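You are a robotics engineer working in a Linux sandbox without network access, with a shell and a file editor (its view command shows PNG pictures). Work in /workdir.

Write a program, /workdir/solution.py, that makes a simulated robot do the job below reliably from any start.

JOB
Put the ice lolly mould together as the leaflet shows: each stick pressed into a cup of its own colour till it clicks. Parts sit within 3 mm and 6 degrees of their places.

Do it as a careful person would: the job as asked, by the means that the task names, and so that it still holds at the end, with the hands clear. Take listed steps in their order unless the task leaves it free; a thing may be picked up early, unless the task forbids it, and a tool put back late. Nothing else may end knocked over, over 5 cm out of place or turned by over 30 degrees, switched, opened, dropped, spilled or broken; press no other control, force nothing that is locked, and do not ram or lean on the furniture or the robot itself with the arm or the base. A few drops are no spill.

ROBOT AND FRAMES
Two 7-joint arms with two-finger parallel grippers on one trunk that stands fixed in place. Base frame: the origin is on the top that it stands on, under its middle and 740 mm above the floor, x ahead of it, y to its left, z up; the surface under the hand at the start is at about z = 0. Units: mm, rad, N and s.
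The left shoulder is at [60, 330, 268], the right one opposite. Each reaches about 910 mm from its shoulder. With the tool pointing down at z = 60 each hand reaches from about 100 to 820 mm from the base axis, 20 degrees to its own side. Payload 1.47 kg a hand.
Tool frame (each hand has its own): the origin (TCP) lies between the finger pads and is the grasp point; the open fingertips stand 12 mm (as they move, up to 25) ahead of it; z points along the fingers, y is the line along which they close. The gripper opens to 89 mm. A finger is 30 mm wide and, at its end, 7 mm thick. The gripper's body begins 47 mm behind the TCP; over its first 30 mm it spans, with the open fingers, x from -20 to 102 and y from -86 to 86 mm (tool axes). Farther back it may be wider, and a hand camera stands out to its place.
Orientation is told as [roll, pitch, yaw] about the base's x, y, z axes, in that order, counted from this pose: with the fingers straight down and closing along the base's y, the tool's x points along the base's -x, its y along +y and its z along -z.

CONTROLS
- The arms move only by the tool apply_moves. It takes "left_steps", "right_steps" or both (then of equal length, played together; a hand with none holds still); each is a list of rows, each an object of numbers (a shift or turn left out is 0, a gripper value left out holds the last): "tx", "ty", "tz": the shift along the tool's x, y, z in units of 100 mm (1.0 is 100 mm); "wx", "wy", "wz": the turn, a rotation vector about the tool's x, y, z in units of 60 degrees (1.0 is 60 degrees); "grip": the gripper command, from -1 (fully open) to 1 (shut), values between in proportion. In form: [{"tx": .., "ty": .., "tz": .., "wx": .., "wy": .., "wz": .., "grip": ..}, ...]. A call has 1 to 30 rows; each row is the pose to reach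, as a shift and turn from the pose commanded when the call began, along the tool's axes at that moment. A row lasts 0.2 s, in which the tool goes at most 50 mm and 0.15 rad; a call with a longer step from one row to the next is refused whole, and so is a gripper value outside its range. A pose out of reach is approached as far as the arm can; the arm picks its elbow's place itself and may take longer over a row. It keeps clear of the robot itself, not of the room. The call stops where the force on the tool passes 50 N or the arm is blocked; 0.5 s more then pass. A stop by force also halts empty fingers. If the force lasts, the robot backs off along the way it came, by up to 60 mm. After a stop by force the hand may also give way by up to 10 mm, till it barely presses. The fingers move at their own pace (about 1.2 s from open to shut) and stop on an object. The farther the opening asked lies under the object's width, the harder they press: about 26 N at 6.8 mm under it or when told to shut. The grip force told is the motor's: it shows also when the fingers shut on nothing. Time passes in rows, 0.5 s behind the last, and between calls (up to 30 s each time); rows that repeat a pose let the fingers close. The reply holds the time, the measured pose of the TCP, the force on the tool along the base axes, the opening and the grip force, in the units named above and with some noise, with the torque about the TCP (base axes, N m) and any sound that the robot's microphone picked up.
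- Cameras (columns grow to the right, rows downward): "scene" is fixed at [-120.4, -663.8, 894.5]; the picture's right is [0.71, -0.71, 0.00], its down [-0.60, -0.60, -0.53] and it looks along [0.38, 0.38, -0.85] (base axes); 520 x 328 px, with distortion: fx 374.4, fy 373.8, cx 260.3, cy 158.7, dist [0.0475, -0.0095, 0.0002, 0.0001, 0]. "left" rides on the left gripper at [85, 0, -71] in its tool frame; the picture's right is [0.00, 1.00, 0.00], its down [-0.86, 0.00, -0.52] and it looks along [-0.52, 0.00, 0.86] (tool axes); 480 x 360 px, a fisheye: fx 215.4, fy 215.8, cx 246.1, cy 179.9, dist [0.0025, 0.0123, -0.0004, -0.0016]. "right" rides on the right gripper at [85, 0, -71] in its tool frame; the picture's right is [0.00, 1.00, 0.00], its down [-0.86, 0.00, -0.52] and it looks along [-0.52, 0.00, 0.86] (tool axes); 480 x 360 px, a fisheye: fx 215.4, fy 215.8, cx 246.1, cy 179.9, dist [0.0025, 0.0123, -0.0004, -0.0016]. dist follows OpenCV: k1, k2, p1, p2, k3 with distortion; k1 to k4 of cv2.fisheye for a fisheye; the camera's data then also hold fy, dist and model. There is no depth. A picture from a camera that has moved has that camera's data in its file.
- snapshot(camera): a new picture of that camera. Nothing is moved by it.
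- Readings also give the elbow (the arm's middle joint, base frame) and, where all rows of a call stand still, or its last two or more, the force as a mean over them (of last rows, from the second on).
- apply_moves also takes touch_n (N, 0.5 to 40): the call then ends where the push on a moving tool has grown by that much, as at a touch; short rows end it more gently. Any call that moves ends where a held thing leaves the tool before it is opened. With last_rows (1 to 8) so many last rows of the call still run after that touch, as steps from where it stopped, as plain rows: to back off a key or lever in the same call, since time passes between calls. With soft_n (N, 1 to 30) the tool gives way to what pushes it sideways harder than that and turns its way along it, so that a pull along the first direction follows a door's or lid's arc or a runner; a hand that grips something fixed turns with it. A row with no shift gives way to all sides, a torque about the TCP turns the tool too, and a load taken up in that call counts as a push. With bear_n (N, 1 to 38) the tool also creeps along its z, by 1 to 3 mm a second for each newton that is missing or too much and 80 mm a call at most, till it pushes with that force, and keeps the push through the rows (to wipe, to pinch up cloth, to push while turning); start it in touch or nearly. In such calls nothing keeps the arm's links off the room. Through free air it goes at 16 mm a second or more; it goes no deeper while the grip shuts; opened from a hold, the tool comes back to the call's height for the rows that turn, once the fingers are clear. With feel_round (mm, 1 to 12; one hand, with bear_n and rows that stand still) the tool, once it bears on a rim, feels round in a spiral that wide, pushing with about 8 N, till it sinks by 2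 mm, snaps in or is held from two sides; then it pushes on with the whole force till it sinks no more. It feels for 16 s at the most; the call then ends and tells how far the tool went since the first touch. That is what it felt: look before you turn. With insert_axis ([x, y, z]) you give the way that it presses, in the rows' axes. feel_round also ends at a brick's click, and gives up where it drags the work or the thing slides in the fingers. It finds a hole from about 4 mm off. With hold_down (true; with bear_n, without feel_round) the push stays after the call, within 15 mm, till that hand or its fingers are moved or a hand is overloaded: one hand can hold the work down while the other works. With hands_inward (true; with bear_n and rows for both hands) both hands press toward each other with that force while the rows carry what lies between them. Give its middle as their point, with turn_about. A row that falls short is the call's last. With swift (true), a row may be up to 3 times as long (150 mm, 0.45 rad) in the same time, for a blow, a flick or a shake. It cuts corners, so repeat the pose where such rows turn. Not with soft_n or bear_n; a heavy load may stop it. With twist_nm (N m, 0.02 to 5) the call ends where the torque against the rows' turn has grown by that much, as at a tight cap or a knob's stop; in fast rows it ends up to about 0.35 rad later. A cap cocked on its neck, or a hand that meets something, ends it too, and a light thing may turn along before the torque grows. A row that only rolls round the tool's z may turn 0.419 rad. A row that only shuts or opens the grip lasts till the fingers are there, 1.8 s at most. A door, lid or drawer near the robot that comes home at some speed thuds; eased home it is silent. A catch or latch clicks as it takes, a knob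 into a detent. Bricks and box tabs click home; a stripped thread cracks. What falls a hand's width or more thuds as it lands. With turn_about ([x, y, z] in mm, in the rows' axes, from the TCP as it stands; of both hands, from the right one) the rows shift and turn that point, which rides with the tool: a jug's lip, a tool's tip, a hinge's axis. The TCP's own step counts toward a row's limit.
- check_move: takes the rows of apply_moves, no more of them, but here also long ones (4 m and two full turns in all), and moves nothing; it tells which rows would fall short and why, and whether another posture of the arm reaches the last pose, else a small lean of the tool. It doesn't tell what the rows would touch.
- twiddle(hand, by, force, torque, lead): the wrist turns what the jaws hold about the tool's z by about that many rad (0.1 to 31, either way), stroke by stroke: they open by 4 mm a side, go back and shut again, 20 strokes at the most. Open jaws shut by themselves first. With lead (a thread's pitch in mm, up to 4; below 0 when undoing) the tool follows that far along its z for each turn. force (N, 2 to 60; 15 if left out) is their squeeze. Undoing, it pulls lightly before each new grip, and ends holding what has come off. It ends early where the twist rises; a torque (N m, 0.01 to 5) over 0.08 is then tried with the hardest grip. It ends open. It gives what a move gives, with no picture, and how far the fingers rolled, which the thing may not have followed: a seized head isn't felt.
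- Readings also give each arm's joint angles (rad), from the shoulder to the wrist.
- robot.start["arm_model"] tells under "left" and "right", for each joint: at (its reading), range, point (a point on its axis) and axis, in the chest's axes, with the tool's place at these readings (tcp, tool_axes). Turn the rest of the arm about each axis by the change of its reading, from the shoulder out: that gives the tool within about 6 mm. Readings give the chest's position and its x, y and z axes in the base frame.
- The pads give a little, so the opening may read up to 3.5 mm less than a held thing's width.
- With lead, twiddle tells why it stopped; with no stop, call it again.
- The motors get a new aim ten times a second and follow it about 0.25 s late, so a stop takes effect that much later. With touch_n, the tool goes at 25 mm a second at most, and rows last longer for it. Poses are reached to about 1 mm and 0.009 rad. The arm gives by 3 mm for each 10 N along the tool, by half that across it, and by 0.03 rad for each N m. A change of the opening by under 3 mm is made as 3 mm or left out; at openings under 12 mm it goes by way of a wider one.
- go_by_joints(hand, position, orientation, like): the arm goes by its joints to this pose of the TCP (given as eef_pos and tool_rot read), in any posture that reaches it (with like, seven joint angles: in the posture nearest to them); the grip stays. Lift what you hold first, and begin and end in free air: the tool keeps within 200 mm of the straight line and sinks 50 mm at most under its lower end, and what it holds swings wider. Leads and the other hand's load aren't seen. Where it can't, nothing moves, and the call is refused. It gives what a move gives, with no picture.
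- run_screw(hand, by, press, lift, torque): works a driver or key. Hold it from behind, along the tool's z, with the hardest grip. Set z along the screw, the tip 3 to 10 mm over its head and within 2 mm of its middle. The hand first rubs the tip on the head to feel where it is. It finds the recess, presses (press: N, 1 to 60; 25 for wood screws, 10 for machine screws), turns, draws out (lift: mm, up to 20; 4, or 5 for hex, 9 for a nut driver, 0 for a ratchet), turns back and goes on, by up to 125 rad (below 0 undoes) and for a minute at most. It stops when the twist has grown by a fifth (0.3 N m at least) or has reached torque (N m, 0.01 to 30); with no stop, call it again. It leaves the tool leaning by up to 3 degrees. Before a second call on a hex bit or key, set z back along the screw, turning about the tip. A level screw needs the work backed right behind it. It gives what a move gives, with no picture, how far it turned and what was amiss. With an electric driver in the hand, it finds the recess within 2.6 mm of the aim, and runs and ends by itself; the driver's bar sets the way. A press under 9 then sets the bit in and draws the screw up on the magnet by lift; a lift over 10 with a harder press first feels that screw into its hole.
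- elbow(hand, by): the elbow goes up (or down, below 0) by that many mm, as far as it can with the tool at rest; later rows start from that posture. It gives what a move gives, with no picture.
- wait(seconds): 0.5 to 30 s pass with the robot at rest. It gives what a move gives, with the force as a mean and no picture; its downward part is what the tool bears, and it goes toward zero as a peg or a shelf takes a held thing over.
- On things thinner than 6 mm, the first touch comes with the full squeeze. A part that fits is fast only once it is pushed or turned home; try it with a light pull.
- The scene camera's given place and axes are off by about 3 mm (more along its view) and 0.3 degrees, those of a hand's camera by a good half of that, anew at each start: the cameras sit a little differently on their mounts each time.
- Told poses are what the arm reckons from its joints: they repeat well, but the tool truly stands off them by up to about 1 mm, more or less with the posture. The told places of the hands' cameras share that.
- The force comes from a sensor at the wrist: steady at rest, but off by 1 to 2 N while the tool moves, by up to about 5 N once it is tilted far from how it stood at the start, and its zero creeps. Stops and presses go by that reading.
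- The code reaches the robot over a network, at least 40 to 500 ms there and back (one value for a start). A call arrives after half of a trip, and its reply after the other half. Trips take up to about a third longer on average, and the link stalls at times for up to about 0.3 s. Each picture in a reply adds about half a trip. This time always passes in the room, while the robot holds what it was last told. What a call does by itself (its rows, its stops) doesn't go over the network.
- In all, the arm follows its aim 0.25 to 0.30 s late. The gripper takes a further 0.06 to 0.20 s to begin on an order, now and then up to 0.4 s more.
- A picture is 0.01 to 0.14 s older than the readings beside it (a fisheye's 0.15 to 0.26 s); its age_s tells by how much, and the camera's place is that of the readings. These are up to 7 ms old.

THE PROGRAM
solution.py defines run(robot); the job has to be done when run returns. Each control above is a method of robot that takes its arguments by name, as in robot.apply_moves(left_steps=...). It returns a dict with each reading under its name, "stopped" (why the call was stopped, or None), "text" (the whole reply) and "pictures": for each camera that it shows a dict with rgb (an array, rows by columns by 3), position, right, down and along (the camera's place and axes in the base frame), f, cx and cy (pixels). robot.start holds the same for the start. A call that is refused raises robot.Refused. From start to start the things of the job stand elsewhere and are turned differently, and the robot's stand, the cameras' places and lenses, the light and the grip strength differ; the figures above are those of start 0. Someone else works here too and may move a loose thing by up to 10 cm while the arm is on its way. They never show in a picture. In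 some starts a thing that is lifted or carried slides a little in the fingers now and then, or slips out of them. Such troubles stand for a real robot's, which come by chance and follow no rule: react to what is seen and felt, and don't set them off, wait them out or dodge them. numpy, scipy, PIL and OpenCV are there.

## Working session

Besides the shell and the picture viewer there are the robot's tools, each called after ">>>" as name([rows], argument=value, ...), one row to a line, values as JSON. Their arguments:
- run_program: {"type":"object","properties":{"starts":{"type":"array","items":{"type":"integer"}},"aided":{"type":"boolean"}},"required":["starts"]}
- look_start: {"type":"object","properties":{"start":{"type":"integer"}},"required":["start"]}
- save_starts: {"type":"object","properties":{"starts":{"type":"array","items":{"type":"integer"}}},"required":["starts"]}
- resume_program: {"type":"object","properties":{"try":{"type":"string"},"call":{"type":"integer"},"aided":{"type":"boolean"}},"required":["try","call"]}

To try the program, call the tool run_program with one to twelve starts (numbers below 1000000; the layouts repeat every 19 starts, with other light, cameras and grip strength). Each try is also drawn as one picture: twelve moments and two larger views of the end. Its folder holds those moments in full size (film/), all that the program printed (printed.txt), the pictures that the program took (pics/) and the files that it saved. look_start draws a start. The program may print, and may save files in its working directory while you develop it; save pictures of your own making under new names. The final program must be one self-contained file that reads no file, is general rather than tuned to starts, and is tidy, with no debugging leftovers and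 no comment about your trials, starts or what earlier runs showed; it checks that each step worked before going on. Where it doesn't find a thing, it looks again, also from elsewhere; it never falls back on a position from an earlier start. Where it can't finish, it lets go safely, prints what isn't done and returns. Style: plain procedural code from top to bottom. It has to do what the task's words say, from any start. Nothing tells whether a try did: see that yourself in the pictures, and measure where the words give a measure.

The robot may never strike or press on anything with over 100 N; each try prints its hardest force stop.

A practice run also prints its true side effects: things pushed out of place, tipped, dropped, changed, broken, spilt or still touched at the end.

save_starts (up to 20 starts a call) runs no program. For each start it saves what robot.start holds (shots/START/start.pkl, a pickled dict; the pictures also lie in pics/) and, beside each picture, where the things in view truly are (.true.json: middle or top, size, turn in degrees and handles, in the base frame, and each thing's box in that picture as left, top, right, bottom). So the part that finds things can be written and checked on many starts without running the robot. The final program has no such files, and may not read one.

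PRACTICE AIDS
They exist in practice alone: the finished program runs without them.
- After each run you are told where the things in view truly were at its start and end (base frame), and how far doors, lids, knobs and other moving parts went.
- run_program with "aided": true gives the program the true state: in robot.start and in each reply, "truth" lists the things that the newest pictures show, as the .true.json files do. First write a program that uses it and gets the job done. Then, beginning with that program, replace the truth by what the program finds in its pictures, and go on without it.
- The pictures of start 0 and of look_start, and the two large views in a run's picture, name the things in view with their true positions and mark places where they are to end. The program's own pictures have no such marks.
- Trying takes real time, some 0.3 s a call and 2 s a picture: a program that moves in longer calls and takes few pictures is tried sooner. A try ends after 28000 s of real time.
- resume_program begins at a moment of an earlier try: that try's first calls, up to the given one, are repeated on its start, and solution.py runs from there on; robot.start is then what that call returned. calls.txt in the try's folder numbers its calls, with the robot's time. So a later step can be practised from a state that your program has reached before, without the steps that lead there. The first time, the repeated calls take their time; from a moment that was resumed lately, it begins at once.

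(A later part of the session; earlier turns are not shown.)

```bash
cd /workdir; cat src/b_vision.py
```

```text
# ---------------------------------------------------------------- pictures

def project(view, points):
    """Pixels of points in a fisheye picture."""
    local = (points - view['eye']) @ view['axes']
    side = np.hypot(local[..., 0], local[..., 1]) + 1e-9
    angle = np.arctan2(side, local[..., 2])
    k, square = view['dist'], angle * angle
    scale = angle * (1 + square * (k[0] + square * (k[1] + square * (k[2] + square * k[3])))) / side
    return (local[..., :2] * scale[..., None] * view['focal'] + view['centre']).astype(np.float32)


def sample(view, layer, points):
    """A layer of a view at a two-dimensional array of points."""
    return cv2.remap(view[layer], project(view, points), None, cv2.INTER_LINEAR)


def make_view(picture, tcp, opening, mount):
    """Prepares a picture. Its 'marks' tell how orange, green and purple a pixel is, and whether it is of use."""
    camera = np.eye(4)
    camera[:3] = np.array([picture['right'], picture['down'], picture['along'], picture['position']], float).T
    camera = camera @ mount
    view = dict(eye=camera[:3, 3], axes=camera[:3, :3], dist=picture['dist'],
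                focal=np.array([picture['f'], picture['fy']]), centre=np.array([picture['cx'], picture['cy']]))
    image = cv2.GaussianBlur(picture['rgb'].astype(np.float32), (0, 0), 0.6)
    rows, columns = np.indices(image.shape[:2])
    free = (np.hypot(columns - picture['cx'], rows - picture['cy']) < 1.05 * picture['f']).astype(np.uint8)
    for low, high in gripper_boxes(opening, opening)[:6]:
        for side in (1, -1):
            pixels = project(view, carry(tcp, lattice(low - 1, high + 1, 12) * (1, side, 1)))
            cv2.fillConvexPoly(free, cv2.convexHull(pixels).round().astype(np.int32), 0)
    logs = np.log(image + 10)
    red, yellow = logs[..., 0] - logs[..., 1], logs[..., 1] - logs[..., 2]
    warmth = red + 0.5 * yellow
    table = (free > 0) & (yellow > 0.12) & (yellow < 0.65) & (red > 0) & (red < 0.45) & (image[..., 1] > 60)
    table_warmth = np.percentile(warmth[table], 85) if table.sum() > 5000 else 0.45
    table_red = np.median((red - 0.62 * yellow)[table]) if table.sum() > 5000 else 0.0
    shiny = 0.7 * ramp(red - 0.62 * yellow - max(table_red, 0), 0.04, 0.11) * ramp(yellow, 0.04, 0.12)
    orange = np.maximum(ramp(warmth - table_warmth, 0.12, 0.45) * ramp(red, 0, 0.1) * ramp(yellow, -0.1, 0.05), shiny)
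    green = ramp(np.minimum(0.35 * yellow - red, 0.25 - 2 * red), 0.08, 0.4) * ramp(yellow, -0.05, 0.1)
    purple = ramp(np.minimum(red - yellow, 4 * red), 0.08, 0.35) * ramp(-yellow, -0.02, 0.1)
    pale = (free > 0) & (np.abs(red) < 0.15) & (np.abs(yellow) < 0.2) & (image[..., 1] > 110)
    neutral = np.median((red - yellow)[pale]) if pale.sum() > 2000 else -0.02
    tint = cv2.GaussianBlur(red - yellow, (0, 0), 0.8) - neutral
    green = np.maximum(green, GLARE * pale * ramp(-tint, 0.03, 0.08) * ramp(-red, -0.02, 0.01))
    purple = np.maximum(purple, GLARE * pale * ramp(tint, 0.035, 0.08) * ramp(-yellow, -0.03, 0.01))
    lit = ramp(image.max(2), 10, 22)
    view['marks'] = np.dstack([orange, green, purple, lit]).astype(np.float32) * free[..., None]
    view['clutter'] = (ramp(-red, 0.1, 0.25) * ramp(-yellow, 0.1, 0.25) * free).astype(np.float32)
    view['image'] = image
    return view


def bare(marks):
    """How surely marks show something that is no part."""
    return marks[..., 3] * (1 - ramp(marks[..., :3].max(-1), 0.3, 0.9))


def in_sight(view, points, fixtures):
    """Which points are not hidden behind the rack, the stand or the leaflet."""
    seen = np.ones(points.shape[:-1], bool)
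    for name, pose in fixtures.items():
        back = inverse(pose)
        eye = carry(back, view['eye'])
        rays = carry(back, points) - eye + 1e-9
        for low, high in BOXES[name][:2]:
            a, b = (low - eye) / rays, (high - eye) / rays
            enter, leave = np.minimum(a, b).max(-1), np.maximum(a, b).min(-1)
            seen &= ~((enter < leave) & (enter > 0) & (enter < (np.inf if name == 'leaflet' else 1)))
    return seen


def evidence(view, colour, points, fixtures):
    """Above 0 where the colour shows, below 0 where the background does, and 0 where the view can't tell."""
    marks = sample(view, 'marks', points)
    own = marks[..., colour]
    foreign = ramp(marks[..., :3].sum(-1) - own, 0.2, 0.9)
    return (1.8 * own - 0.8) * marks[..., 3] * (1 - foreign) * in_sight(view, points, fixtures)


def facing(view, centre):
    """Axes of the plane through a point that faces the camera."""
    ahead = unit(centre - view['eye'])
    right = unit(np.cross(view['axes'][:, 1], ahead))
    return np.array([right, np.cross(ahead, right), ahead])


def flatten(view, centre, axes, points):
    local = (points - view['eye']) @ axes.T
    return (local[..., :2] / local[..., 2:] * np.linalg.norm(centre - view['eye'])).astype(np.float32)


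def silhouette(flat_pieces, size, step):
    mask = np.zeros((size, size), np.uint8)
    for flat in flat_pieces:
        corners = (cv2.convexHull(flat) / step + (size - 1) / 2) * 16
        cv2.fillConvexPoly(mask, corners.round().astype(np.int32), 1, cv2.LINE_8, 4)
    return mask


def window(view, centre, size, step):
    axes = facing(view, centre)
    line = (np.arange(size) - (size - 1) / 2) * step
    return axes, centre + line[None, :, None] * axes[0] + line[:, None, None] * axes[1]


def part_outline(view, part):
    """Points on a part's outline as a view sees it, and the way out at each."""
    centre, pieces = middle(part), corners_of(part)
    axes = facing(view, centre)
    flat = flatten(view, centre, axes, pieces)
    starts, ends = [], []
    for corners, pixels in zip(pieces, flat):
        ring = corners[cv2.convexHull(pixels, returnPoints=False)[:, 0]]
        starts.append(ring)
        ends.append(np.roll(ring, -1, 0))
    starts, spans = np.vstack(starts), np.vstack(ends) - np.vstack(starts)
    across = np.cross(spans, unit(starts - view['eye']))
    lengths = np.linalg.norm(across, axis=1)
    covered = np.cumsum(lengths)
    places = np.arange(1.0, covered[-1], 2.0)
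    edge = np.searchsorted(covered, places)
    points = starts[edge] + spans[edge] * (1 - (covered[edge] - places) / lengths[edge])[:, None]
    normals = unit(across[edge])
    beside = (flatten(view, centre, axes, points + 1.3 * normals) * 2 + 159.5).round().astype(int).clip(0, 319)
    outer = silhouette(flat, 320, 0.5)[beside[:, 1], beside[:, 0]] == 0
    return points[outer], normals[outer]


def fixture_outline(view, pose, edges):
    """Those edges of a level top that hide what lies behind them, and the way out at each."""
    points, out = carry(pose, edges[:, :3]), edges[:, 3:] @ pose[:3, :3].T
    rays = unit(points - view['eye'])
    clean = np.sum(out * rays, 1) > -0.12
    return points[clean], unit(np.cross(np.cross(Z, out), rays) * -1)[clean]


def find_edges(view, points, normals, reach, colour=None):
    """How far along each normal the picture has an edge, of a colour or of any kind, and how sure that is."""
    step = max(np.linalg.norm(points.mean(0) - view['eye']) / view['focal'][0] / 2, reach / 14)
    offsets = np.arange(-int(reach / step) - 5, int(reach / step) + 6) * step
    probes = points[:, None] + offsets[:, None] * normals[:, None]
    image, marks = sample(view, 'image', probes), sample(view, 'marks', probes)
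    inner, outer = marks[:, :-8], marks[:, 8:]
    offsets, rows = offsets[4:-4], np.arange(len(points))
    if colour is None:
        slope = np.linalg.norm(image[:, 5:-3] - image[:, 3:-5], axis=2)
        trust = bare(inner) * bare(outer) * slope / (slope + 15)
    else:
        own = marks[..., colour]
        trust = (own[:, 1:-7] + own[:, 2:-6] + own[:, 3:-5] - own[:, 5:-3] - own[:, 6:-2] - own[:, 7:-1]) / 3
    trust *= outer[..., 3]
    best = (trust * np.exp(-0.5 * (offsets / reach) ** 2))[:, 1:-1].argmax(1) + 1
    trust = trust[rows, best]
    if colour is not None:
        hues = image - image.mean(2, keepdims=True)
        slope = np.sum((hues[:, 5:-3] - hues[:, 3:-5]) * unit(hues[rows, best + 7] - hues[rows, best + 1])[:, None], 2)
    for _ in range(2):
        best = (best + np.argmax([slope[rows, best + d] for d in (-1, 0, 1)], 0) - 1).clip(1, len(offsets) - 2)
    before, peak, after = (slope[rows, best + d] for d in (-1, 0, 1))
    fine = np.clip(0.5 * (after - before) / np.maximum(2 * peak - before - after, 1e-3), -0.6, 0.6)
    return offsets[best] + fine * step, ramp(trust, 0.15, 0.45)


def fit_part(part, views, fixtures, reaches, stiffness=(0, 0, 0, 0, 0, 0)):
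    """Draws a part's outline onto the edges in the views.

    Stiffness holds it to its first pose, along and about its own axes.
    """
    part = dict(part)
    first, half = part['pose'], shift(z=HEIGHT[part['kind']] / 2)
    hold = np.array(stiffness) * (1, 1, 1, 900, 900, 900)
    for reach in reaches:
        frame = part['pose'] @ half
        gone = inverse(frame) @ first @ half
        matrix = np.diag(hold + (0.3, 0.3, 0.3, 150, 150, 150))
        pull = hold * np.r_[gone[:3, 3], Rotation.from_matrix(gone[:3, :3]).as_rotvec()]
        for view in views:
            points, normals = part_outline(view, part)
            offsets, trust = find_edges(view, points, normals, reach, part['colour'])
            weights = trust * in_sight(view, points, fixtures) / (1 + (offsets / (0.35 * reach)) ** 2)
            weights *= min(1.0, (200 / np.linalg.norm(frame[:3, 3] - view['eye'])) ** 2)
            rows = np.c_[normals @ frame[:3, :3], np.cross(points - frame[:3, 3], normals) @ frame[:3, :3]]
            matrix += (rows.T * weights) @ rows
            pull += rows.T @ (weights * offsets)
        change = np.linalg.solve(matrix, pull)
        part['pose'] = frame @ shift(*change[:3]) @ turn(change[3:]) @ inverse(half)
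    return part


def judge_part(part, views, fixtures):
    """Notes how much of its colour a part explains (score) and what share of its outline lies on edges (support)."""
    score, found, wanted = 0.0, 0.0, 1e-6
    for view in views:
        centre = middle(part) + 10 * unit(view['eye'] - middle(part))
        axes, points = window(view, centre, 76, 1.5)
        mask = silhouette(flatten(view, centre, axes, corners_of(part)), 76, 1.5) > 0
        score += 2.25 * evidence(view, part['colour'], points[mask][None], fixtures).sum()
        points, normals = part_outline(view, part)
        offsets, trust = find_edges(view, points, normals, 2.5, part['colour'])
        told = np.abs(evidence(view, part['colour'], (points - normals)[None], fixtures)[0]) > 0.1
        found += np.sum(told * trust * np.exp(-0.5 * (offsets / 1.2) ** 2))
        wanted += told.sum()
    return dict(part, score=score / len(views), support=found / wanted, edges=found / len(views))


def best_views(views, point, count):
    """The nearest views that show a point."""
    cube = point + lattice((-12,) * 3, (12,) * 3, 24)[None]
    showing = [view for view in views if sample(view, 'marks', cube)[..., 3].mean() > 0.3]
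    return sorted(showing, key=lambda view: np.linalg.norm(view['eye'] - point))[:count]


def is_over(fixtures, name, point):
    return name in fixtures and (np.abs(carry(inverse(fixtures[name]), point)[:2]) < (105, 67)).all()


def match_part(colour, spot, ground, views, fixtures):
    """The part that best explains the colour near a spot, of all the ways that one can rest on a ground so high."""
    centre = np.r_[spot[:2], ground + 35]
    views = best_views(views, centre, 4)
    if not views:
        return None
    line = np.arange(-30, 31, 2.0)
    moves = np.stack(np.meshgrid(line, line, [0.0]), -1).reshape(-1, 3)
    crops = []
    for view in views:
        axes, points = window(view, centre, 104, 2.0)
        cells = (flatten(view, centre, axes, centre + moves) / 2 + 20).round().astype(int).clip(0, 40)
        crops.append((view, axes, evidence(view, colour, points, fixtures).astype(np.float32), cells))
    guesses = []
    for kind in PIECES:
        for axis, tilt, height in RESTS[kind]:
            rest = turn(axis, np.radians(tilt)) @ shift(z=-HEIGHT[kind] / 2)
            ring = []
            for yaw in np.radians(np.arange(0, 360 if tilt % 180 else 180, 15)):
                pose = shift(*centre[:2], height + (ground if tilt else ground / 3)) @ turn(Z, yaw) @ rest
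                pieces, total = carry(pose, PIECES[kind]), 0
                for view, axes, crop, cells in crops:
                    mask = silhouette(flatten(view, centre, axes, pieces), 64, 2.0).astype(np.float32)
                    total = total + cv2.matchTemplate(crop, mask, cv2.TM_CCORR)[cells[:, 1], cells[:, 0]]
                ring.append((total.max(), dict(kind=kind, colour=colour, pose=shift(*moves[total.argmax()]) @ pose)))
            guesses += [g for i, g in enumerate(ring) if g[0] >= max(ring[i - 1][0], ring[(i + 1) % len(ring)][0])]
    guesses = sorted((guess for guess in guesses if intrusion(guess[1], fixtures) < 0.1), key=lambda guess: -guess[0])
    fits = [judge_part(fit_part(part, views, fixtures, (7, 5, 4, 3, 3), (0, 0, 0, 0.3, 0.3, 0.3)), views, fixtures)
            for total, part in guesses[:7] if total > 0.6 * guesses[0][0]]
    fits = [part for part in fits
            if -9 < corners_of(part)[..., 2].min() < ground + 40 and intrusion(part, fixtures) < 0.04]
    if not fits:
        return None
    best = max(fits, key=lambda part: (is_sound(part), merit(part)))
    return judge_part(fit_part(best, views, fixtures, (3, 2, 2)), views, fixtures)


def match_seat(colour, spot, views, rack):
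    """A cup of a colour that sits in the hole nearest to a spot."""
    pose = min((rack @ shift(*hole, SEAT['cup']) for hole in HOLES), key=lambda seat: apart(seat[:3, 3], spot))
    part, views = dict(kind='cup', colour=colour, pose=pose), best_views(views, carry(pose, 65 * Z), 3) or views
    return dict(judge_part(part, views, dict(rack=rack)), score=judge_part(part, views, {})['score'])


def merit(part):
    return part['score'] * (0.5 + part['support'])


def intrusion(part, fixtures):
    """The share of a part that would lie within the rack's block or the stand's rails."""
    points, inside = carry(part['pose'], SKIN[part['kind']]), 0.0
    if 'rack' in fixtures:
        local = carry(inverse(fixtures['rack']), points)
        in_hole = (np.abs(local[:, None, :2] - HOLES) < (25, 16)).all(2).any(1)
        inside += np.mean((np.abs(local) < (96, 58, 54)).all(1) & ~in_hole)
    if 'stand' in fixtures:
        body = points[(SKIN[part['kind']][:, 2] > 48) | (part['kind'] == 'cup')]
        local = np.abs(carry(inverse(fixtures['stand']), body) - (0, 0, 25))
        inside += np.mean((local[:, 0] < 96) & (np.abs(local[:, 1] - 40) < 7) & (local[:, 2] < 26))
    return inside


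def is_sound(part):
    return part is not None and part['support'] > 0.45 and part['score'] > 200


def without(views, parts):
    """The views with parts that are known blanked out, but for what lies on them in another colour."""
    views = [dict(view, marks=view['marks'].copy()) for view in views]
    for view in views:
        for part in parts:
            if (middle(part) - view['eye']) @ view['axes'][:, 2] > 30:
                mask = np.zeros(view['marks'].shape[:2], np.uint8)
                for pixels in project(view, corners_of(part)):
                    ring = cv2.convexHull(pixels).round().astype(np.int32)
                    cv2.fillConvexPoly(mask, ring, 1)
                    cv2.polylines(mask, [ring], True, 1, 2)
                marks = view['marks'][mask > 0]
                marks[:, part['colour']] = 0
                view['marks'][mask > 0] = marks * (marks[:, :3].max(1, keepdims=True) > 0.8)
    return views


def find_parts(views, fixtures, known, area):
    """All parts that the views show within an area, but for the known ones, and the coloured spots left unexplained."""
    views = without(views, known)
    (x0, x1), (y0, y1) = area
    grid = np.stack(np.meshgrid(np.arange(x0, x1, 5.0), np.arange(y0, y1, 5.0), (12, 24, 38, 52, 66, 80, 96)), -1)
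    points = grid.reshape(len(grid), -1, 3)
    looks = []
    for view in views:
        rays = points - view['eye']
        steep = np.hypot(rays[..., 0], rays[..., 1]) < -1.3 * rays[..., 2]
        looks.append((project(view, points), steep & in_sight(view, points, fixtures)))
    parts, unsure, tried = [], [], np.zeros(grid.shape[:2] + (3,), bool)
    for _ in range(30):
        votes, voters = 0, 0.7
        for view, (pixels, usable) in zip(views, looks):
            marks = cv2.remap(view['marks'], pixels, None, cv2.INTER_LINEAR) * usable[..., None]
            own, valid = marks[..., :3], marks[..., 3:]
            votes = votes + own
            voters = voters + valid - 0.8 * (own.sum(-1, keepdims=True) - own) * valid
        solid = ramp(votes / np.maximum(voters, 0.7), 0.45, 0.7).reshape(grid.shape)
        heat = cv2.GaussianBlur(solid.sum(2).astype(np.float32), (0, 0), 2.0) * ~tried
        row, column, colour = np.unravel_index(heat.argmax(), heat.shape)
        if heat.max() < 0.15:
            break
        spot = grid[row, column, 0]
        matches, grounds = [], (0, 52) if is_over(fixtures, 'stand', spot) else (0,)
        if is_over(fixtures, 'rack', spot):
            matches += filter(is_sound, [match_seat(int(colour), spot, views, fixtures['rack'])])
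            grounds = (52, 78, 0)
        for ground in grounds:
            if all(part['support'] < 0.6 for part in matches):
                matches += filter(is_sound, [match_part(int(colour), spot, ground, views, fixtures)])
        if matches:
            parts.append(max(matches, key=merit))
            views = without(views, parts[-1:])
        else:
            unsure.append((colour, spot))
            tried[..., colour] |= np.linalg.norm(grid[:, :, 0] - spot, axis=-1) < 30
    return parts, unsure


def edge_weights(view, points, misses, trust):
    """An edge counts the less, the farther it is from the camera and from where it was expected."""
    return trust / (1 + (misses / 0.3) ** 2) * (200 / np.linalg.norm(points - view['eye'], axis=1)) ** 2


def fit_fixture(pose, edges, views, reaches, riders=()):
    """Draws a level top's edges, and the parts that ride in it, onto the edges in the views.

    Gives its pose and the share of the edges that was found, with most weight on the worse of its two directions.
    """
    for reach in reaches:
        matrix, pull, found, wanted = np.diag([0.1, 0.1, 100.0]), np.zeros(3), np.zeros(2), np.full(2, 4.0)
        for view in views:
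            outlines = [(*fixture_outline(view, pose, edges), None)]
            for part in riders:
                points, normals = part_outline(view, dict(part, pose=pose @ part['pose']))
                shown = (points[:, 2] > edges[0, 2] - 0.5) & (np.arange(len(points)) % 2 == 0)
                outlines.append((points[shown], normals[shown], part['colour']))
            for points, normals, colour in outlines:
                offsets, trust = find_edges(view, points, normals, reach, colour)
                weights = edge_weights(view, points, offsets / reach, trust)
                rows = np.c_[normals[:, :2], np.cross(points - pose[:3, 3], normals)[:, 2]]
                matrix += (rows.T * weights) @ rows
                pull += rows.T @ (weights * offsets)
                inner, outer = sample(view, 'marks', np.array([points - 2 * normals, points + 2 * normals]))
                if colour is None:
                    told = bare(inner) * bare(outer)
                else:
                    told = np.maximum(bare(inner), inner[:, colour]) * outer[:, 3] * (1 - outer[:, colour])
                ways = unit(normals @ pose[:3, :2]) ** 2
                found += (told * trust * np.exp(-0.5 * offsets ** 2)) @ ways
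                wanted += told @ ways
        change = np.linalg.solve(matrix, pull)
        pose = shift(*change[:2]) @ pose @ turn(Z, change[2])
    return pose, (found.sum() / wanted.sum() + (found / wanted).min()) / 2


def fit_mount(pose, views):
    """How a camera truly sits on its hand, from views of the rack. Gives the correction and the rack's pose."""
    mount = np.zeros(6)
    doubt = np.array([2, 2, 2, 0.004, 0.004, 0.004, 100, 100, 1])
    for reach in (4, 3, 3, 2, 2, 2):
        matrix, pull = np.diag(9 / doubt ** 2), np.r_[-9 * mount / doubt[:6] ** 2, 0, 0, 0]
        for view in views:
            view = remount(view, shift(*mount[:3]) @ turn(mount[3:]))
            points, normals = fixture_outline(view, pose, RACK_EDGES)
            offsets, trust = find_edges(view, points, normals, reach)
            weights = edge_weights(view, points, offsets / reach, trust)
            rows = np.c_[-normals @ view['axes'], -np.cross(points - view['eye'], normals) @ view['axes'],
                         normals[:, :2], np.cross(points - pose[:3, 3], normals)[:, 2]]
            matrix += (rows.T * weights) @ rows
            pull += rows.T @ (weights * offsets)
        change = np.linalg.solve(matrix, pull)
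        mount += change[:6]
        pose = shift(*change[6:8]) @ pose @ turn(Z, change[8])
    return shift(*mount[:3]) @ turn(mount[3:]), pose


def remount(view, mount):
    return dict(view, eye=view['eye'] + view['axes'] @ mount[:3, 3], axes=view['axes'] @ mount[:3, :3])


def level_grid(area, step, height, margin=0):
    """Points in rows and columns over an area."""
    xs, ys = (np.arange(low - margin, high + margin, float(step)) for low, high in area)
    return np.stack(np.meshgrid(xs, ys, [height]), -1)[:, :, 0]


def edge_field(views, grid):
    """The edges that the views agree on in a level grid, as vectors of twice their direction."""
    field, voters = 0, 0.6
    for view in views:
        image, marks = sample(view, 'image', grid), sample(view, 'marks', grid)
        slopes = cv2.Sobel(image, -1, 1, 0) + 1j * cv2.Sobel(image, -1, 0, 1)
        square = np.sum(slopes ** 2, 2)
        near = np.linalg.norm(grid - view['eye'], axis=-1) < 1.7 * (view['eye'][2] - grid[..., 2])
        usable = near * cv2.erode(bare(marks), np.ones((3, 3)))
        field = field + usable * square / (np.abs(square) + 80 ** 2)
        voters = voters + usable
    field = field / voters
    return cv2.GaussianBlur(np.dstack([field.real, field.imag]).astype(np.float32), (0, 0), 1.0)


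def find_fixture(edges, views, area, heading=0.0, riders=()):
    """Searches an area for the rack or the stand, turned up to a quarter either way from a heading."""
    yaws, scores = heading + np.radians(np.arange(-90, 90, 3)), 0
    for height in np.unique(edges[:, 2]):
        field = edge_field(views, level_grid(area, 2, height, 140))
        level, matches = edges[edges[:, 2] == height], []
        for yaw in yaws:
            cells = (carry(turn(Z, yaw), level[:, :3]) / 2 + 70).round().astype(int)
            double = 2 * (yaw + np.arctan2(level[:, 4], level[:, 3]))
            template = np.zeros((141, 141, 2), np.float32)
            template[cells[:, 1], cells[:, 0]] = np.c_[np.cos(double), np.sin(double)]
            matches.append(cv2.matchTemplate(field, template, cv2.TM_CCORR))
        scores = scores + np.array(matches)
    fits = []
    for _ in range(10):
        i, row, column = np.unravel_index(scores.argmax(), scores.shape)
        scores[np.arange(i - 2, i + 3) % len(yaws), max(row - 3, 0):row + 4, max(column - 3, 0):column + 4] = -np.inf
        pose = shift(area[0][0] + 2 * column, area[1][0] + 2 * row) @ turn(Z, yaws[i])
        near = best_views(views, carry(pose, edges[0, 2] * Z), 3)
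        fits.append(fit_fixture(pose, edges, near or views, (5, 3, 2), riders))
    return max(fits, key=lambda fit: fit[1])


def find_clutter(views, area):
    """Points round things that are none of the job's, as far as their bluish colour tells them from the table."""
    grid = level_grid(area, 10, 20)
    voters = 0.5 + sum(sample(view, 'marks', grid)[..., 3] for view in views)
    share = sum(sample(view, 'clutter', grid) for view in views) / voters
    ground = grid[cv2.morphologyEx(share, cv2.MORPH_OPEN, np.ones((4, 4))) > 0.4]
    return np.vstack([ground + Z * height for height in (0, 30, 60, 85)])


def read_leaflet(views):
    """Finds the leaflet, which leans behind the work, by its plan of the rack.

    Gives its pose, the plan's colours (back row first, left to right) and a score.
    """
    patches = np.array([(126 + 43 * i, 64.5 + 22.5 * j, 0) for j in (1, -1) for i in (-1, 0, 1)])
    inside = (patches[:, None] + [(x, y, 0) for x in (-11, 11) for y in (-6, 6)]).reshape(-1, 3)
    blanks = np.array([(126 + 21.5 * i, 64.5 + 22.5 * j, 0) for i in range(-3, 4) for j in range(-2, 3)
                       if i % 2 or j % 2 == 0])
    places = level_grid(((330, 620), (-380, 120)), 4, 0)
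    best = (-1.0, None, None)
    for yaw in np.radians(np.arange(-115, -64, 5)):
        lean = turn(Z, yaw) @ turn(X, LEAFLET_LEAN)
        points = places.reshape(-1, 1, 3).astype(np.float32) + carry(lean, np.vstack([inside, blanks]))
        marks = sum(sample(view, 'marks', points) for view in views)
        shares = marks[..., :3] / (marks[..., 3:] + 0.5)
        colours = shares[:, :len(inside)].reshape(-1, 6, 4, 3).mean(2)
        scores = (colours.max(2).mean(1) + colours.max(2).min(1)) / 2 - 2 * shares[:, len(inside):].sum(2).mean(1)
        i = scores.argmax()
        if scores[i] > best[0]:
            best = (scores[i], shift(*places.reshape(-1, 3)[i]) @ lean, colours[i].argmax(1).tolist())
    return best[1], best[2], best[0]
```

```bash
cd /workdir; sed -n 1,310p src/d_job.py
```

```text
# ---------------------------------------------------------------- looking

def snap(job, hand):
    picture = job['robot'].snapshot(camera=hand)['pictures'][hand]
    return make_view(picture, tool(job, hand), gap(job, hand), job['mounts'][hand])


def look_from(job, hand, eye, target=None, yaw=None):
    """A view with the fingers down and the camera at a place, or None where the arm can't get there."""
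    wish = tool(job, hand) if yaw is None else turn(Z, yaw) @ DOWN
    goals = np.array([shift(*eye) @ turn(Z, a) @ DOWN @ shift(-85, 0, 71) for a in np.radians(np.arange(0, 360, 15))])
    points, boxes = obstacles(job, np.array(eye)), gripper_boxes(0, FULL_GAP)
    costs = strain(job, hand, goals) + [(0.4 if yaw is None else 3) * angle_between(wish, goal) for goal in goals]
    costs += [np.inf if clearance(goal, boxes, points) < 25 or goal[0, 3] > WORK_AREA[0][1] else 0 for goal in goals]
    if target is not None:
        costs += 5 * ramp(goals[:, :3, 0] @ unit(target - eye), -0.03, 0.17)
    for i in np.argsort(costs)[:3]:
        if np.isfinite(costs[i]) and travel(job, hand, goals[i], opening=None if job['held'] else FULL_GAP):
            return snap(job, hand)
    return None


def hand_for(point):
    return 'left' if point[1] > -40 else 'right'


def look_round(job, hand, eyes, target=None, yaw=None):
    park(job, other(hand))
    views = [look_from(job, hand, eye, target, yaw) for eye in eyes]
    return [view for view in views if view]


def area_round(point, reach):
    return (point[0] - reach, point[0] + reach), (point[1] - reach, point[1] + reach)


def follow_fixture(job, name, views, needed=0.3):
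    """Keeps the rack's or the stand's pose up to date. Tells whether the views show it."""
    edges, old = RACK_EDGES if name == 'rack' else STAND_EDGES, job['fixtures'].get(name)
    if old is None:
        pose, support = find_fixture(edges, views, area_round(np.mean([view['eye'] for view in views], 0), 330))
    else:
        riders = [dict(part, pose=inverse(old) @ part['pose']) for part in seated(job) if name == 'rack']
        pose, support = fit_fixture(old, edges, views, (4, 3, 2, 2), riders)
        if support < 0.72:
            heading = np.arctan2(old[1, 0], old[0, 0])
            found, better = find_fixture(edges, views, area_round(old[:2, 3], 130), heading, riders)
            if better > support + 0.1:
                pose, support = found, better
    if support > needed:
        job['fixtures'][name] = pose
    return support > needed


def look_at_rack(job, hand, height):
    """Looks at the rack from over both its ends. Gives the views if they show it."""
    rack = job['fixtures']['rack']
    views = look_round(job, hand, [carry(rack, (side * 60, 0, height)) for side in (1, -1)], rack[:3, 3])
    return views if views and follow_fixture(job, 'rack', views) else []


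def check_seats(job, views):
    """Strikes a hole's parts off the list of those done where the views show the hole without their colour."""
    rack = job['fixtures']['rack']
    gone = [hole for kind, hole in job['done'] if views and kind == 'cup'
            and match_seat(job['plan'][hole], carry(rack, (*HOLES[hole], 0)), views, rack)['score'] < -650]
    job['done'] = [(kind, hole) for kind, hole in job['done'] if hole not in gone]


def near_views(views, point, reach):
    return [view for view in views if apart(view['eye'], point) < reach]


def calibrate(job, hand):
    """Finds how a hand's camera sits from views of the rack with the hand turned different ways."""
    centre, views = job['fixtures']['rack'][:3, 3], []
    bearing = np.arctan2(*(centre - job['arms'][hand]['shoulder'])[1::-1]) / 2
    for yaw in bearing + np.array([-1.4, 0, 1.4]):
        views += look_round(job, hand, [centre + (-45 * np.cos(yaw), -45 * np.sin(yaw), 250)], yaw=yaw)
    fits = [fit_fixture(job['fixtures']['rack'], RACK_EDGES, [view], (5, 3, 2))[1] for view in views]
    if len(views) < 2 or min(fits) < 0.3:
        return None
    mount, job['fixtures']['rack'] = fit_mount(job['fixtures']['rack'], views)
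    job['mounts'][hand] = job['mounts'][hand] @ mount
    return mount


def survey(job):
    """Looks over the whole work area, from other places in each round, and lists what is there."""
    x, y, z = ((0, 0, 0), (70, 60, 20), (-30, -60, 60), (110, -20, 60))[job['surveys'] % 4]
    job['surveys'] += 1
    eyes = dict(left=((185, 130), (145, -10), (225, -150)), right=((205, -300), (225, -450), (145, -580)))
    views = {hand: look_round(job, hand, [(a + x, b + y, 330 + z) for a, b in eyes[hand]], yaw=0.0) for hand in HANDS}
    every = views['left'] + views['right']
    if not every:
        return
    if 'leaflet' not in job['fixtures']:
        pose, plan, score = read_leaflet(every)
        if score > 0.3:
            job['fixtures']['leaflet'], job['printed'] = pose, plan
    job['clutter'] = find_clutter(every, WORK_AREA)
    if not follow_fixture(job, 'rack', every):
        return
    for hand in ('right', 'left'):
        mount = None if hand in job['calibrated'] else calibrate(job, hand)
        if mount is not None:
            job['calibrated'].add(hand)
            views[hand] = [remount(view, mount) for view in views[hand]]
    every = views['left'] + views['right']
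    follow_fixture(job, 'stand', views['right'] or every)
    if job['plan'] is None and job['printed']:
        rack = job['fixtures']['rack']
        job['fixtures']['rack'] = rack if rack[0, 1] > 0 else rack @ turn(Z, np.pi)
        job['plan'] = job['printed']
    check_seats(job, every)
    job['loose'] = []
    for area in (WORK_AREA, WHOLE_TOP)[:job['surveys']]:
        if len(job['loose'] + job['done']) < 2 * len(HOLES):
            found, job['unsure'] = find_parts(every, job['fixtures'], seated(job) + job['loose'], area)
            job['loose'] += found
    sort_out(job)


def seat_error(job, part, hole):
    """How far a part is from a seat: sideways, upward, and in angle."""
    off = inverse(seat_pose(job, part['kind'], hole)) @ part['pose']
    angle = min(angle_between(off, flip) for flip in (np.eye(4), turn(Z, np.pi)))
    return np.linalg.norm(carry(off, 55 * Z)[:2]), off[2, 3], angle


def sort_out(job):
    """Counts a loose cup that sits in its hole as done, and leaves a stick in its cup to be pressed home."""
    for hole, colour in enumerate(job['plan'] or ()):
        for part in job['loose']:
            aside, up, angle = seat_error(job, part, hole)
            if part['colour'] != colour or (('cup', hole) in job['done']) == (part['kind'] == 'cup'):
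                continue
            if part['kind'] == 'cup' and aside < 4 and abs(up) < 6 and angle < 0.14:
                job['done'].append(('cup', hole))
            elif part['kind'] == 'cup' or aside > 7 or up > 25 or angle > 0.3:
                continue
            job['loose'] = [one for one in job['loose'] if one is not part]


def renew(job, views, point):
    """Renews all that is known round a point. Tells whether the views make plain what is there."""
    for name in ('rack', 'stand'):
        if name in job['fixtures'] and near_views(views, job['fixtures'][name][:3, 3], 170):
            follow_fixture(job, name, views)
    kept = []
    for part in job['loose']:
        distance = apart(middle(part), point)
        if distance > 150:
            kept.append(part)
        elif distance > 30:
            again = judge_part(fit_part(part, views, job['fixtures'], (3, 2), (3,) * 6), views, job['fixtures'])
            if again['score'] > -150:
                kept.append(part if again['support'] < part['support'] else again)
    found, unsure = find_parts(views, job['fixtures'], seated(job) + kept, area_round(point, 140))
    job['loose'] = kept + found
    job['unsure'] = [(colour, spot) for colour, spot in job['unsure'] if apart(spot, point) > 50]
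    sort_out(job)
    return any(apart(middle(part), point) < 35 for part in found) or all(apart(spot, point) > 35 for _, spot in unsure)


def look_closely(job, hand, point):
    """Looks at a spot from two sides, and from others if that leaves it unclear. Gives the last views."""
    along = job['fixtures']['stand'][:3, 0] if 'stand' in job['fixtures'] else Y
    along = along if along @ (tool(job, hand)[:3, 3] - point) > 0 else -along
    toward = unit((job['arms'][hand]['shoulder'] - point) * (1, 1, 0))
    for angle, reach in ((0, 60), (1.6, 55), (0.8, 90)):
        aside = carry(turn(Z, angle), reach * along)
        views = look_round(job, hand, [np.r_[point[:2], 250] + side * aside for side in (1, -1)], point)
        if len(views) < 2:
            views += look_round(job, hand, [np.r_[point[:2], 290] + side * 70 * toward for side in (1, -1)], point)
        if not views or renew(job, views, point):
            break
    return views


def see_held(job, views, fresh=False):
    """Measures how the part sits in the fingers: it may have slid down, and in a fresh grasp it may have swung."""
    held = job['held']
    now, grasp = tool(job, held['hand']), held['grasp']
    views = without(views, [part for part in job['loose'] + seated(job) if part['colour'] == held['part']['colour']])
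    known, pinch = now @ inverse(grasp['pose']), now @ shift(z=15)
    closing, level = np.abs(grasp['pose'][:3, 1]), 1 - known[2, :3] ** 2
    firm = np.r_[0.2 + (5 if fresh else 10) * level + 5 * closing, np.full(3, 10 if fresh else 30)] / len(views)
    slid = [shift(z=-slide) @ known for slide in (0, 7, 14)]
    swung = [pinch @ turn(axis, angle) @ inverse(pinch) @ known
             for axis in (X, Y, Z) for angle in (-0.45, -0.2, 0.2, 0.45)]
    fits = []
    for poses, stiffness, bonus in ((slid, firm, 1.3), (swung, np.r_[0.3 + 3 * closing, 0.1, 0.1, 0.1], 1.6)):
        if not fits or (fresh and fits[0]['support'] < 0.55):
            for pose in poses:
                fit = fit_part(dict(held['part'], pose=pose), views, {}, (6, 4, 3, 2), stiffness)
                fits.append(judge_part(fit, views, {}))
            fits = [max(fits, key=lambda fit: fit['edges'] * fit['support'] * (bonus if fit is fits[0] else 1))]
    if fits[0]['support'] > 0.45 and fits[0]['edges'] > 10:
        held['grasp'] = dict(grasp, pose=inverse(fits[0]['pose']) @ now)


# ---------------------------------------------------------------- choosing

def seat_costs(job, kind, hole):
    """For each hand and each grasp, the cost of seating a part so."""
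    return {hand: ways_to_seat(job, hand, job['grasps'][kind], kind, hole)[0].min(1) for hand in HANDS}


def ways_on(job, kind, grasp, taker_costs):
    """The cheapest grasps with which the other hand can take a part over, each with its cost."""
    grasps = job['grasps'][kind]
    costs = taker_costs + [one['cost'] for one in grasps]
    order = np.argsort(costs)[:min(40, np.isfinite(costs).sum())]
    room = fit_together(grasp, [grasps[i] for i in order])
    ways = [(costs[i] + crowding(space - 1), grasps[i]) for i, space in zip(order, room) if space > 2]
    return sorted(ways, key=lambda way: way[0])


def ways_to_pick(job, part, seats, tweaks):
    """Ways to pick a part up that lead on to its seat, each with its cost."""
    free = free_grasps(job, part, tweaks)[:90]
    ways = []
    for hand in HANDS if free else ():
        costs = [way['cost'] for way in free] + strain(job, hand, np.array([part['pose'] @ way['aim'] for way in free]))
        for rank, i in enumerate(np.argsort(costs)[:np.isfinite(costs).sum()]):
            onward = seats[hand][free[i]['index']]
            if onward > 6 and rank < 14:
                passes = ways_on(job, part['kind'], free[i]['grasp'], seats[other(hand)])
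                onward = min(onward, 6 + passes[0][0] if passes else np.inf, 14 + seats[hand].min())
            if np.isfinite(onward):
                ways.append(dict(free[i], cost=costs[i] + onward, hand=hand))
    return ways


def best_way(job, parts, seats):
    """The cheapest way to pick one of some parts up, or None. Finer variants are tried while all ways are awkward."""
    ways = []
    for tweaks in TWEAKS:
        if all(way['cost'] > 20 for way in ways):
            ways += [way for part in parts for way in ways_to_pick(job, part, seats, tweaks)]
    return min(ways, key=lambda way: way['cost'], default=None)


def ways_to_meet(job, takers):
    """Poses in the air at which the held part can change hands, cheapest first."""
    giver, grasp = job['held']['hand'], job['held']['grasp']
    across = -Y if giver == 'left' else Y
    things = [middle(part) for part in job['loose']] + [job['fixtures']['rack'][:3, 3]]
    ways = []
    for cost, taken in takers:
        a, b = grasp['pose'], taken['pose']
        side = unit(a[:3, 2] - b[:3, 2])
        down = unit(np.cross(side, np.cross(a[:3, 2] + b[:3, 2] - 0.01 * a[:3, 0], side)))
        level = np.eye(4)
        level[:3, :3] = np.array([-Z, across, np.cross(-Z, across)]).T @ np.array([down, side, np.cross(down, side)])
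        level = level @ shift(*(a[:3, 3] + b[:3, 3]) / -2)
        for place in ((220, 20, 235), (300, 60, 235), (240, -80, 235)):
            beneath = 2 * ramp(min(apart(thing, place) for thing in things), 160, 40)
            for yaw in (-0.6, 0, 0.6):
                for roll in (-0.35, 0, 0.35):
                    ways.append(dict(cost=cost + beneath + 0.3 * abs(yaw) + abs(roll), grasp=taken,
                                     pose=shift(*place) @ turn(Z, yaw) @ turn(X, roll) @ level))
    giving = strain(job, giver, np.array([way['pose'] @ grasp['pose'] for way in ways]))
    taking = strain(job, other(giver), np.array([way['pose'] @ way['grasp']['pose'] for way in ways]))
    ways = [dict(way, cost=way['cost'] + extra) for way, extra in zip(ways, giving + taking) if np.isfinite(extra)]
    ways.sort(key=lambda way: way['cost'])
    return [way for way in ways[:12] if min(room_for(one, way['pose'], 30, obstacles(job, way['pose'][:3, 3]))
                                            for one in (grasp, way['grasp'])) > 20]


# ---------------------------------------------------------------- handling

def close_on(job, hand, goal, grasp, spare):
    """Feels its way to a grasp and shuts the fingers. Backs out and tells so if that fails."""
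    back = goal @ shift(z=-70)
    move(job, hand, [goal @ shift(z=-45)])
    move(job, hand, [goal], step=5, touch_n=5)
    short = (inverse(tool(job, hand)) @ goal)[2, 3]
    if job['reply']['stopped'] and short < 5:
        move(job, hand, [tool(job, hand) @ shift(z=-0.7)])
    if short < 5:
        set_gap(job, hand, 0)
        if grasp['width'] - 7.5 < gap(job, hand) < grasp['width'] + 5:
            return True
        set_gap(job, hand, grasp['width'] + spare)
    move(job, hand, [back], step=20)
    return False


def pick_up(job, way, views):
    """Takes a loose part and lifts it. Gives what came of it."""
    hand, part, grasp = way['hand'], way['part'], way['grasp']
    park(job, other(hand))
    goal = part['pose'] @ way['aim']
    if not travel(job, hand, goal @ shift(z=-75), [goal, shift(z=90) @ goal], grasp['width'] + way['spare']):
        job['shunned'][hand].append((goal, 30))
        return 'out of reach'
    if abs(gap(job, hand) - grasp['width'] - way['spare']) > 3.5:
        set_gap(job, hand, grasp['width'] + way['spare'])
    view = snap(job, hand)
    seen = fit_part(part, views + [view, view], job['fixtures'], (5, 4, 3, 2))
    if judge_part(seen, [view], job['fixtures'])['support'] < 0.3:
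        job['shunned'][hand].append((goal, 1))
        return 'moved'
    if not close_on(job, hand, seen['pose'] @ way['aim'], grasp, way['spare']):
        job['shunned'][hand].append((goal, 2))
        return 'missed'
    job['loose'] = [one for one in job['loose'] if one is not part]
    start = tool(job, hand)
```

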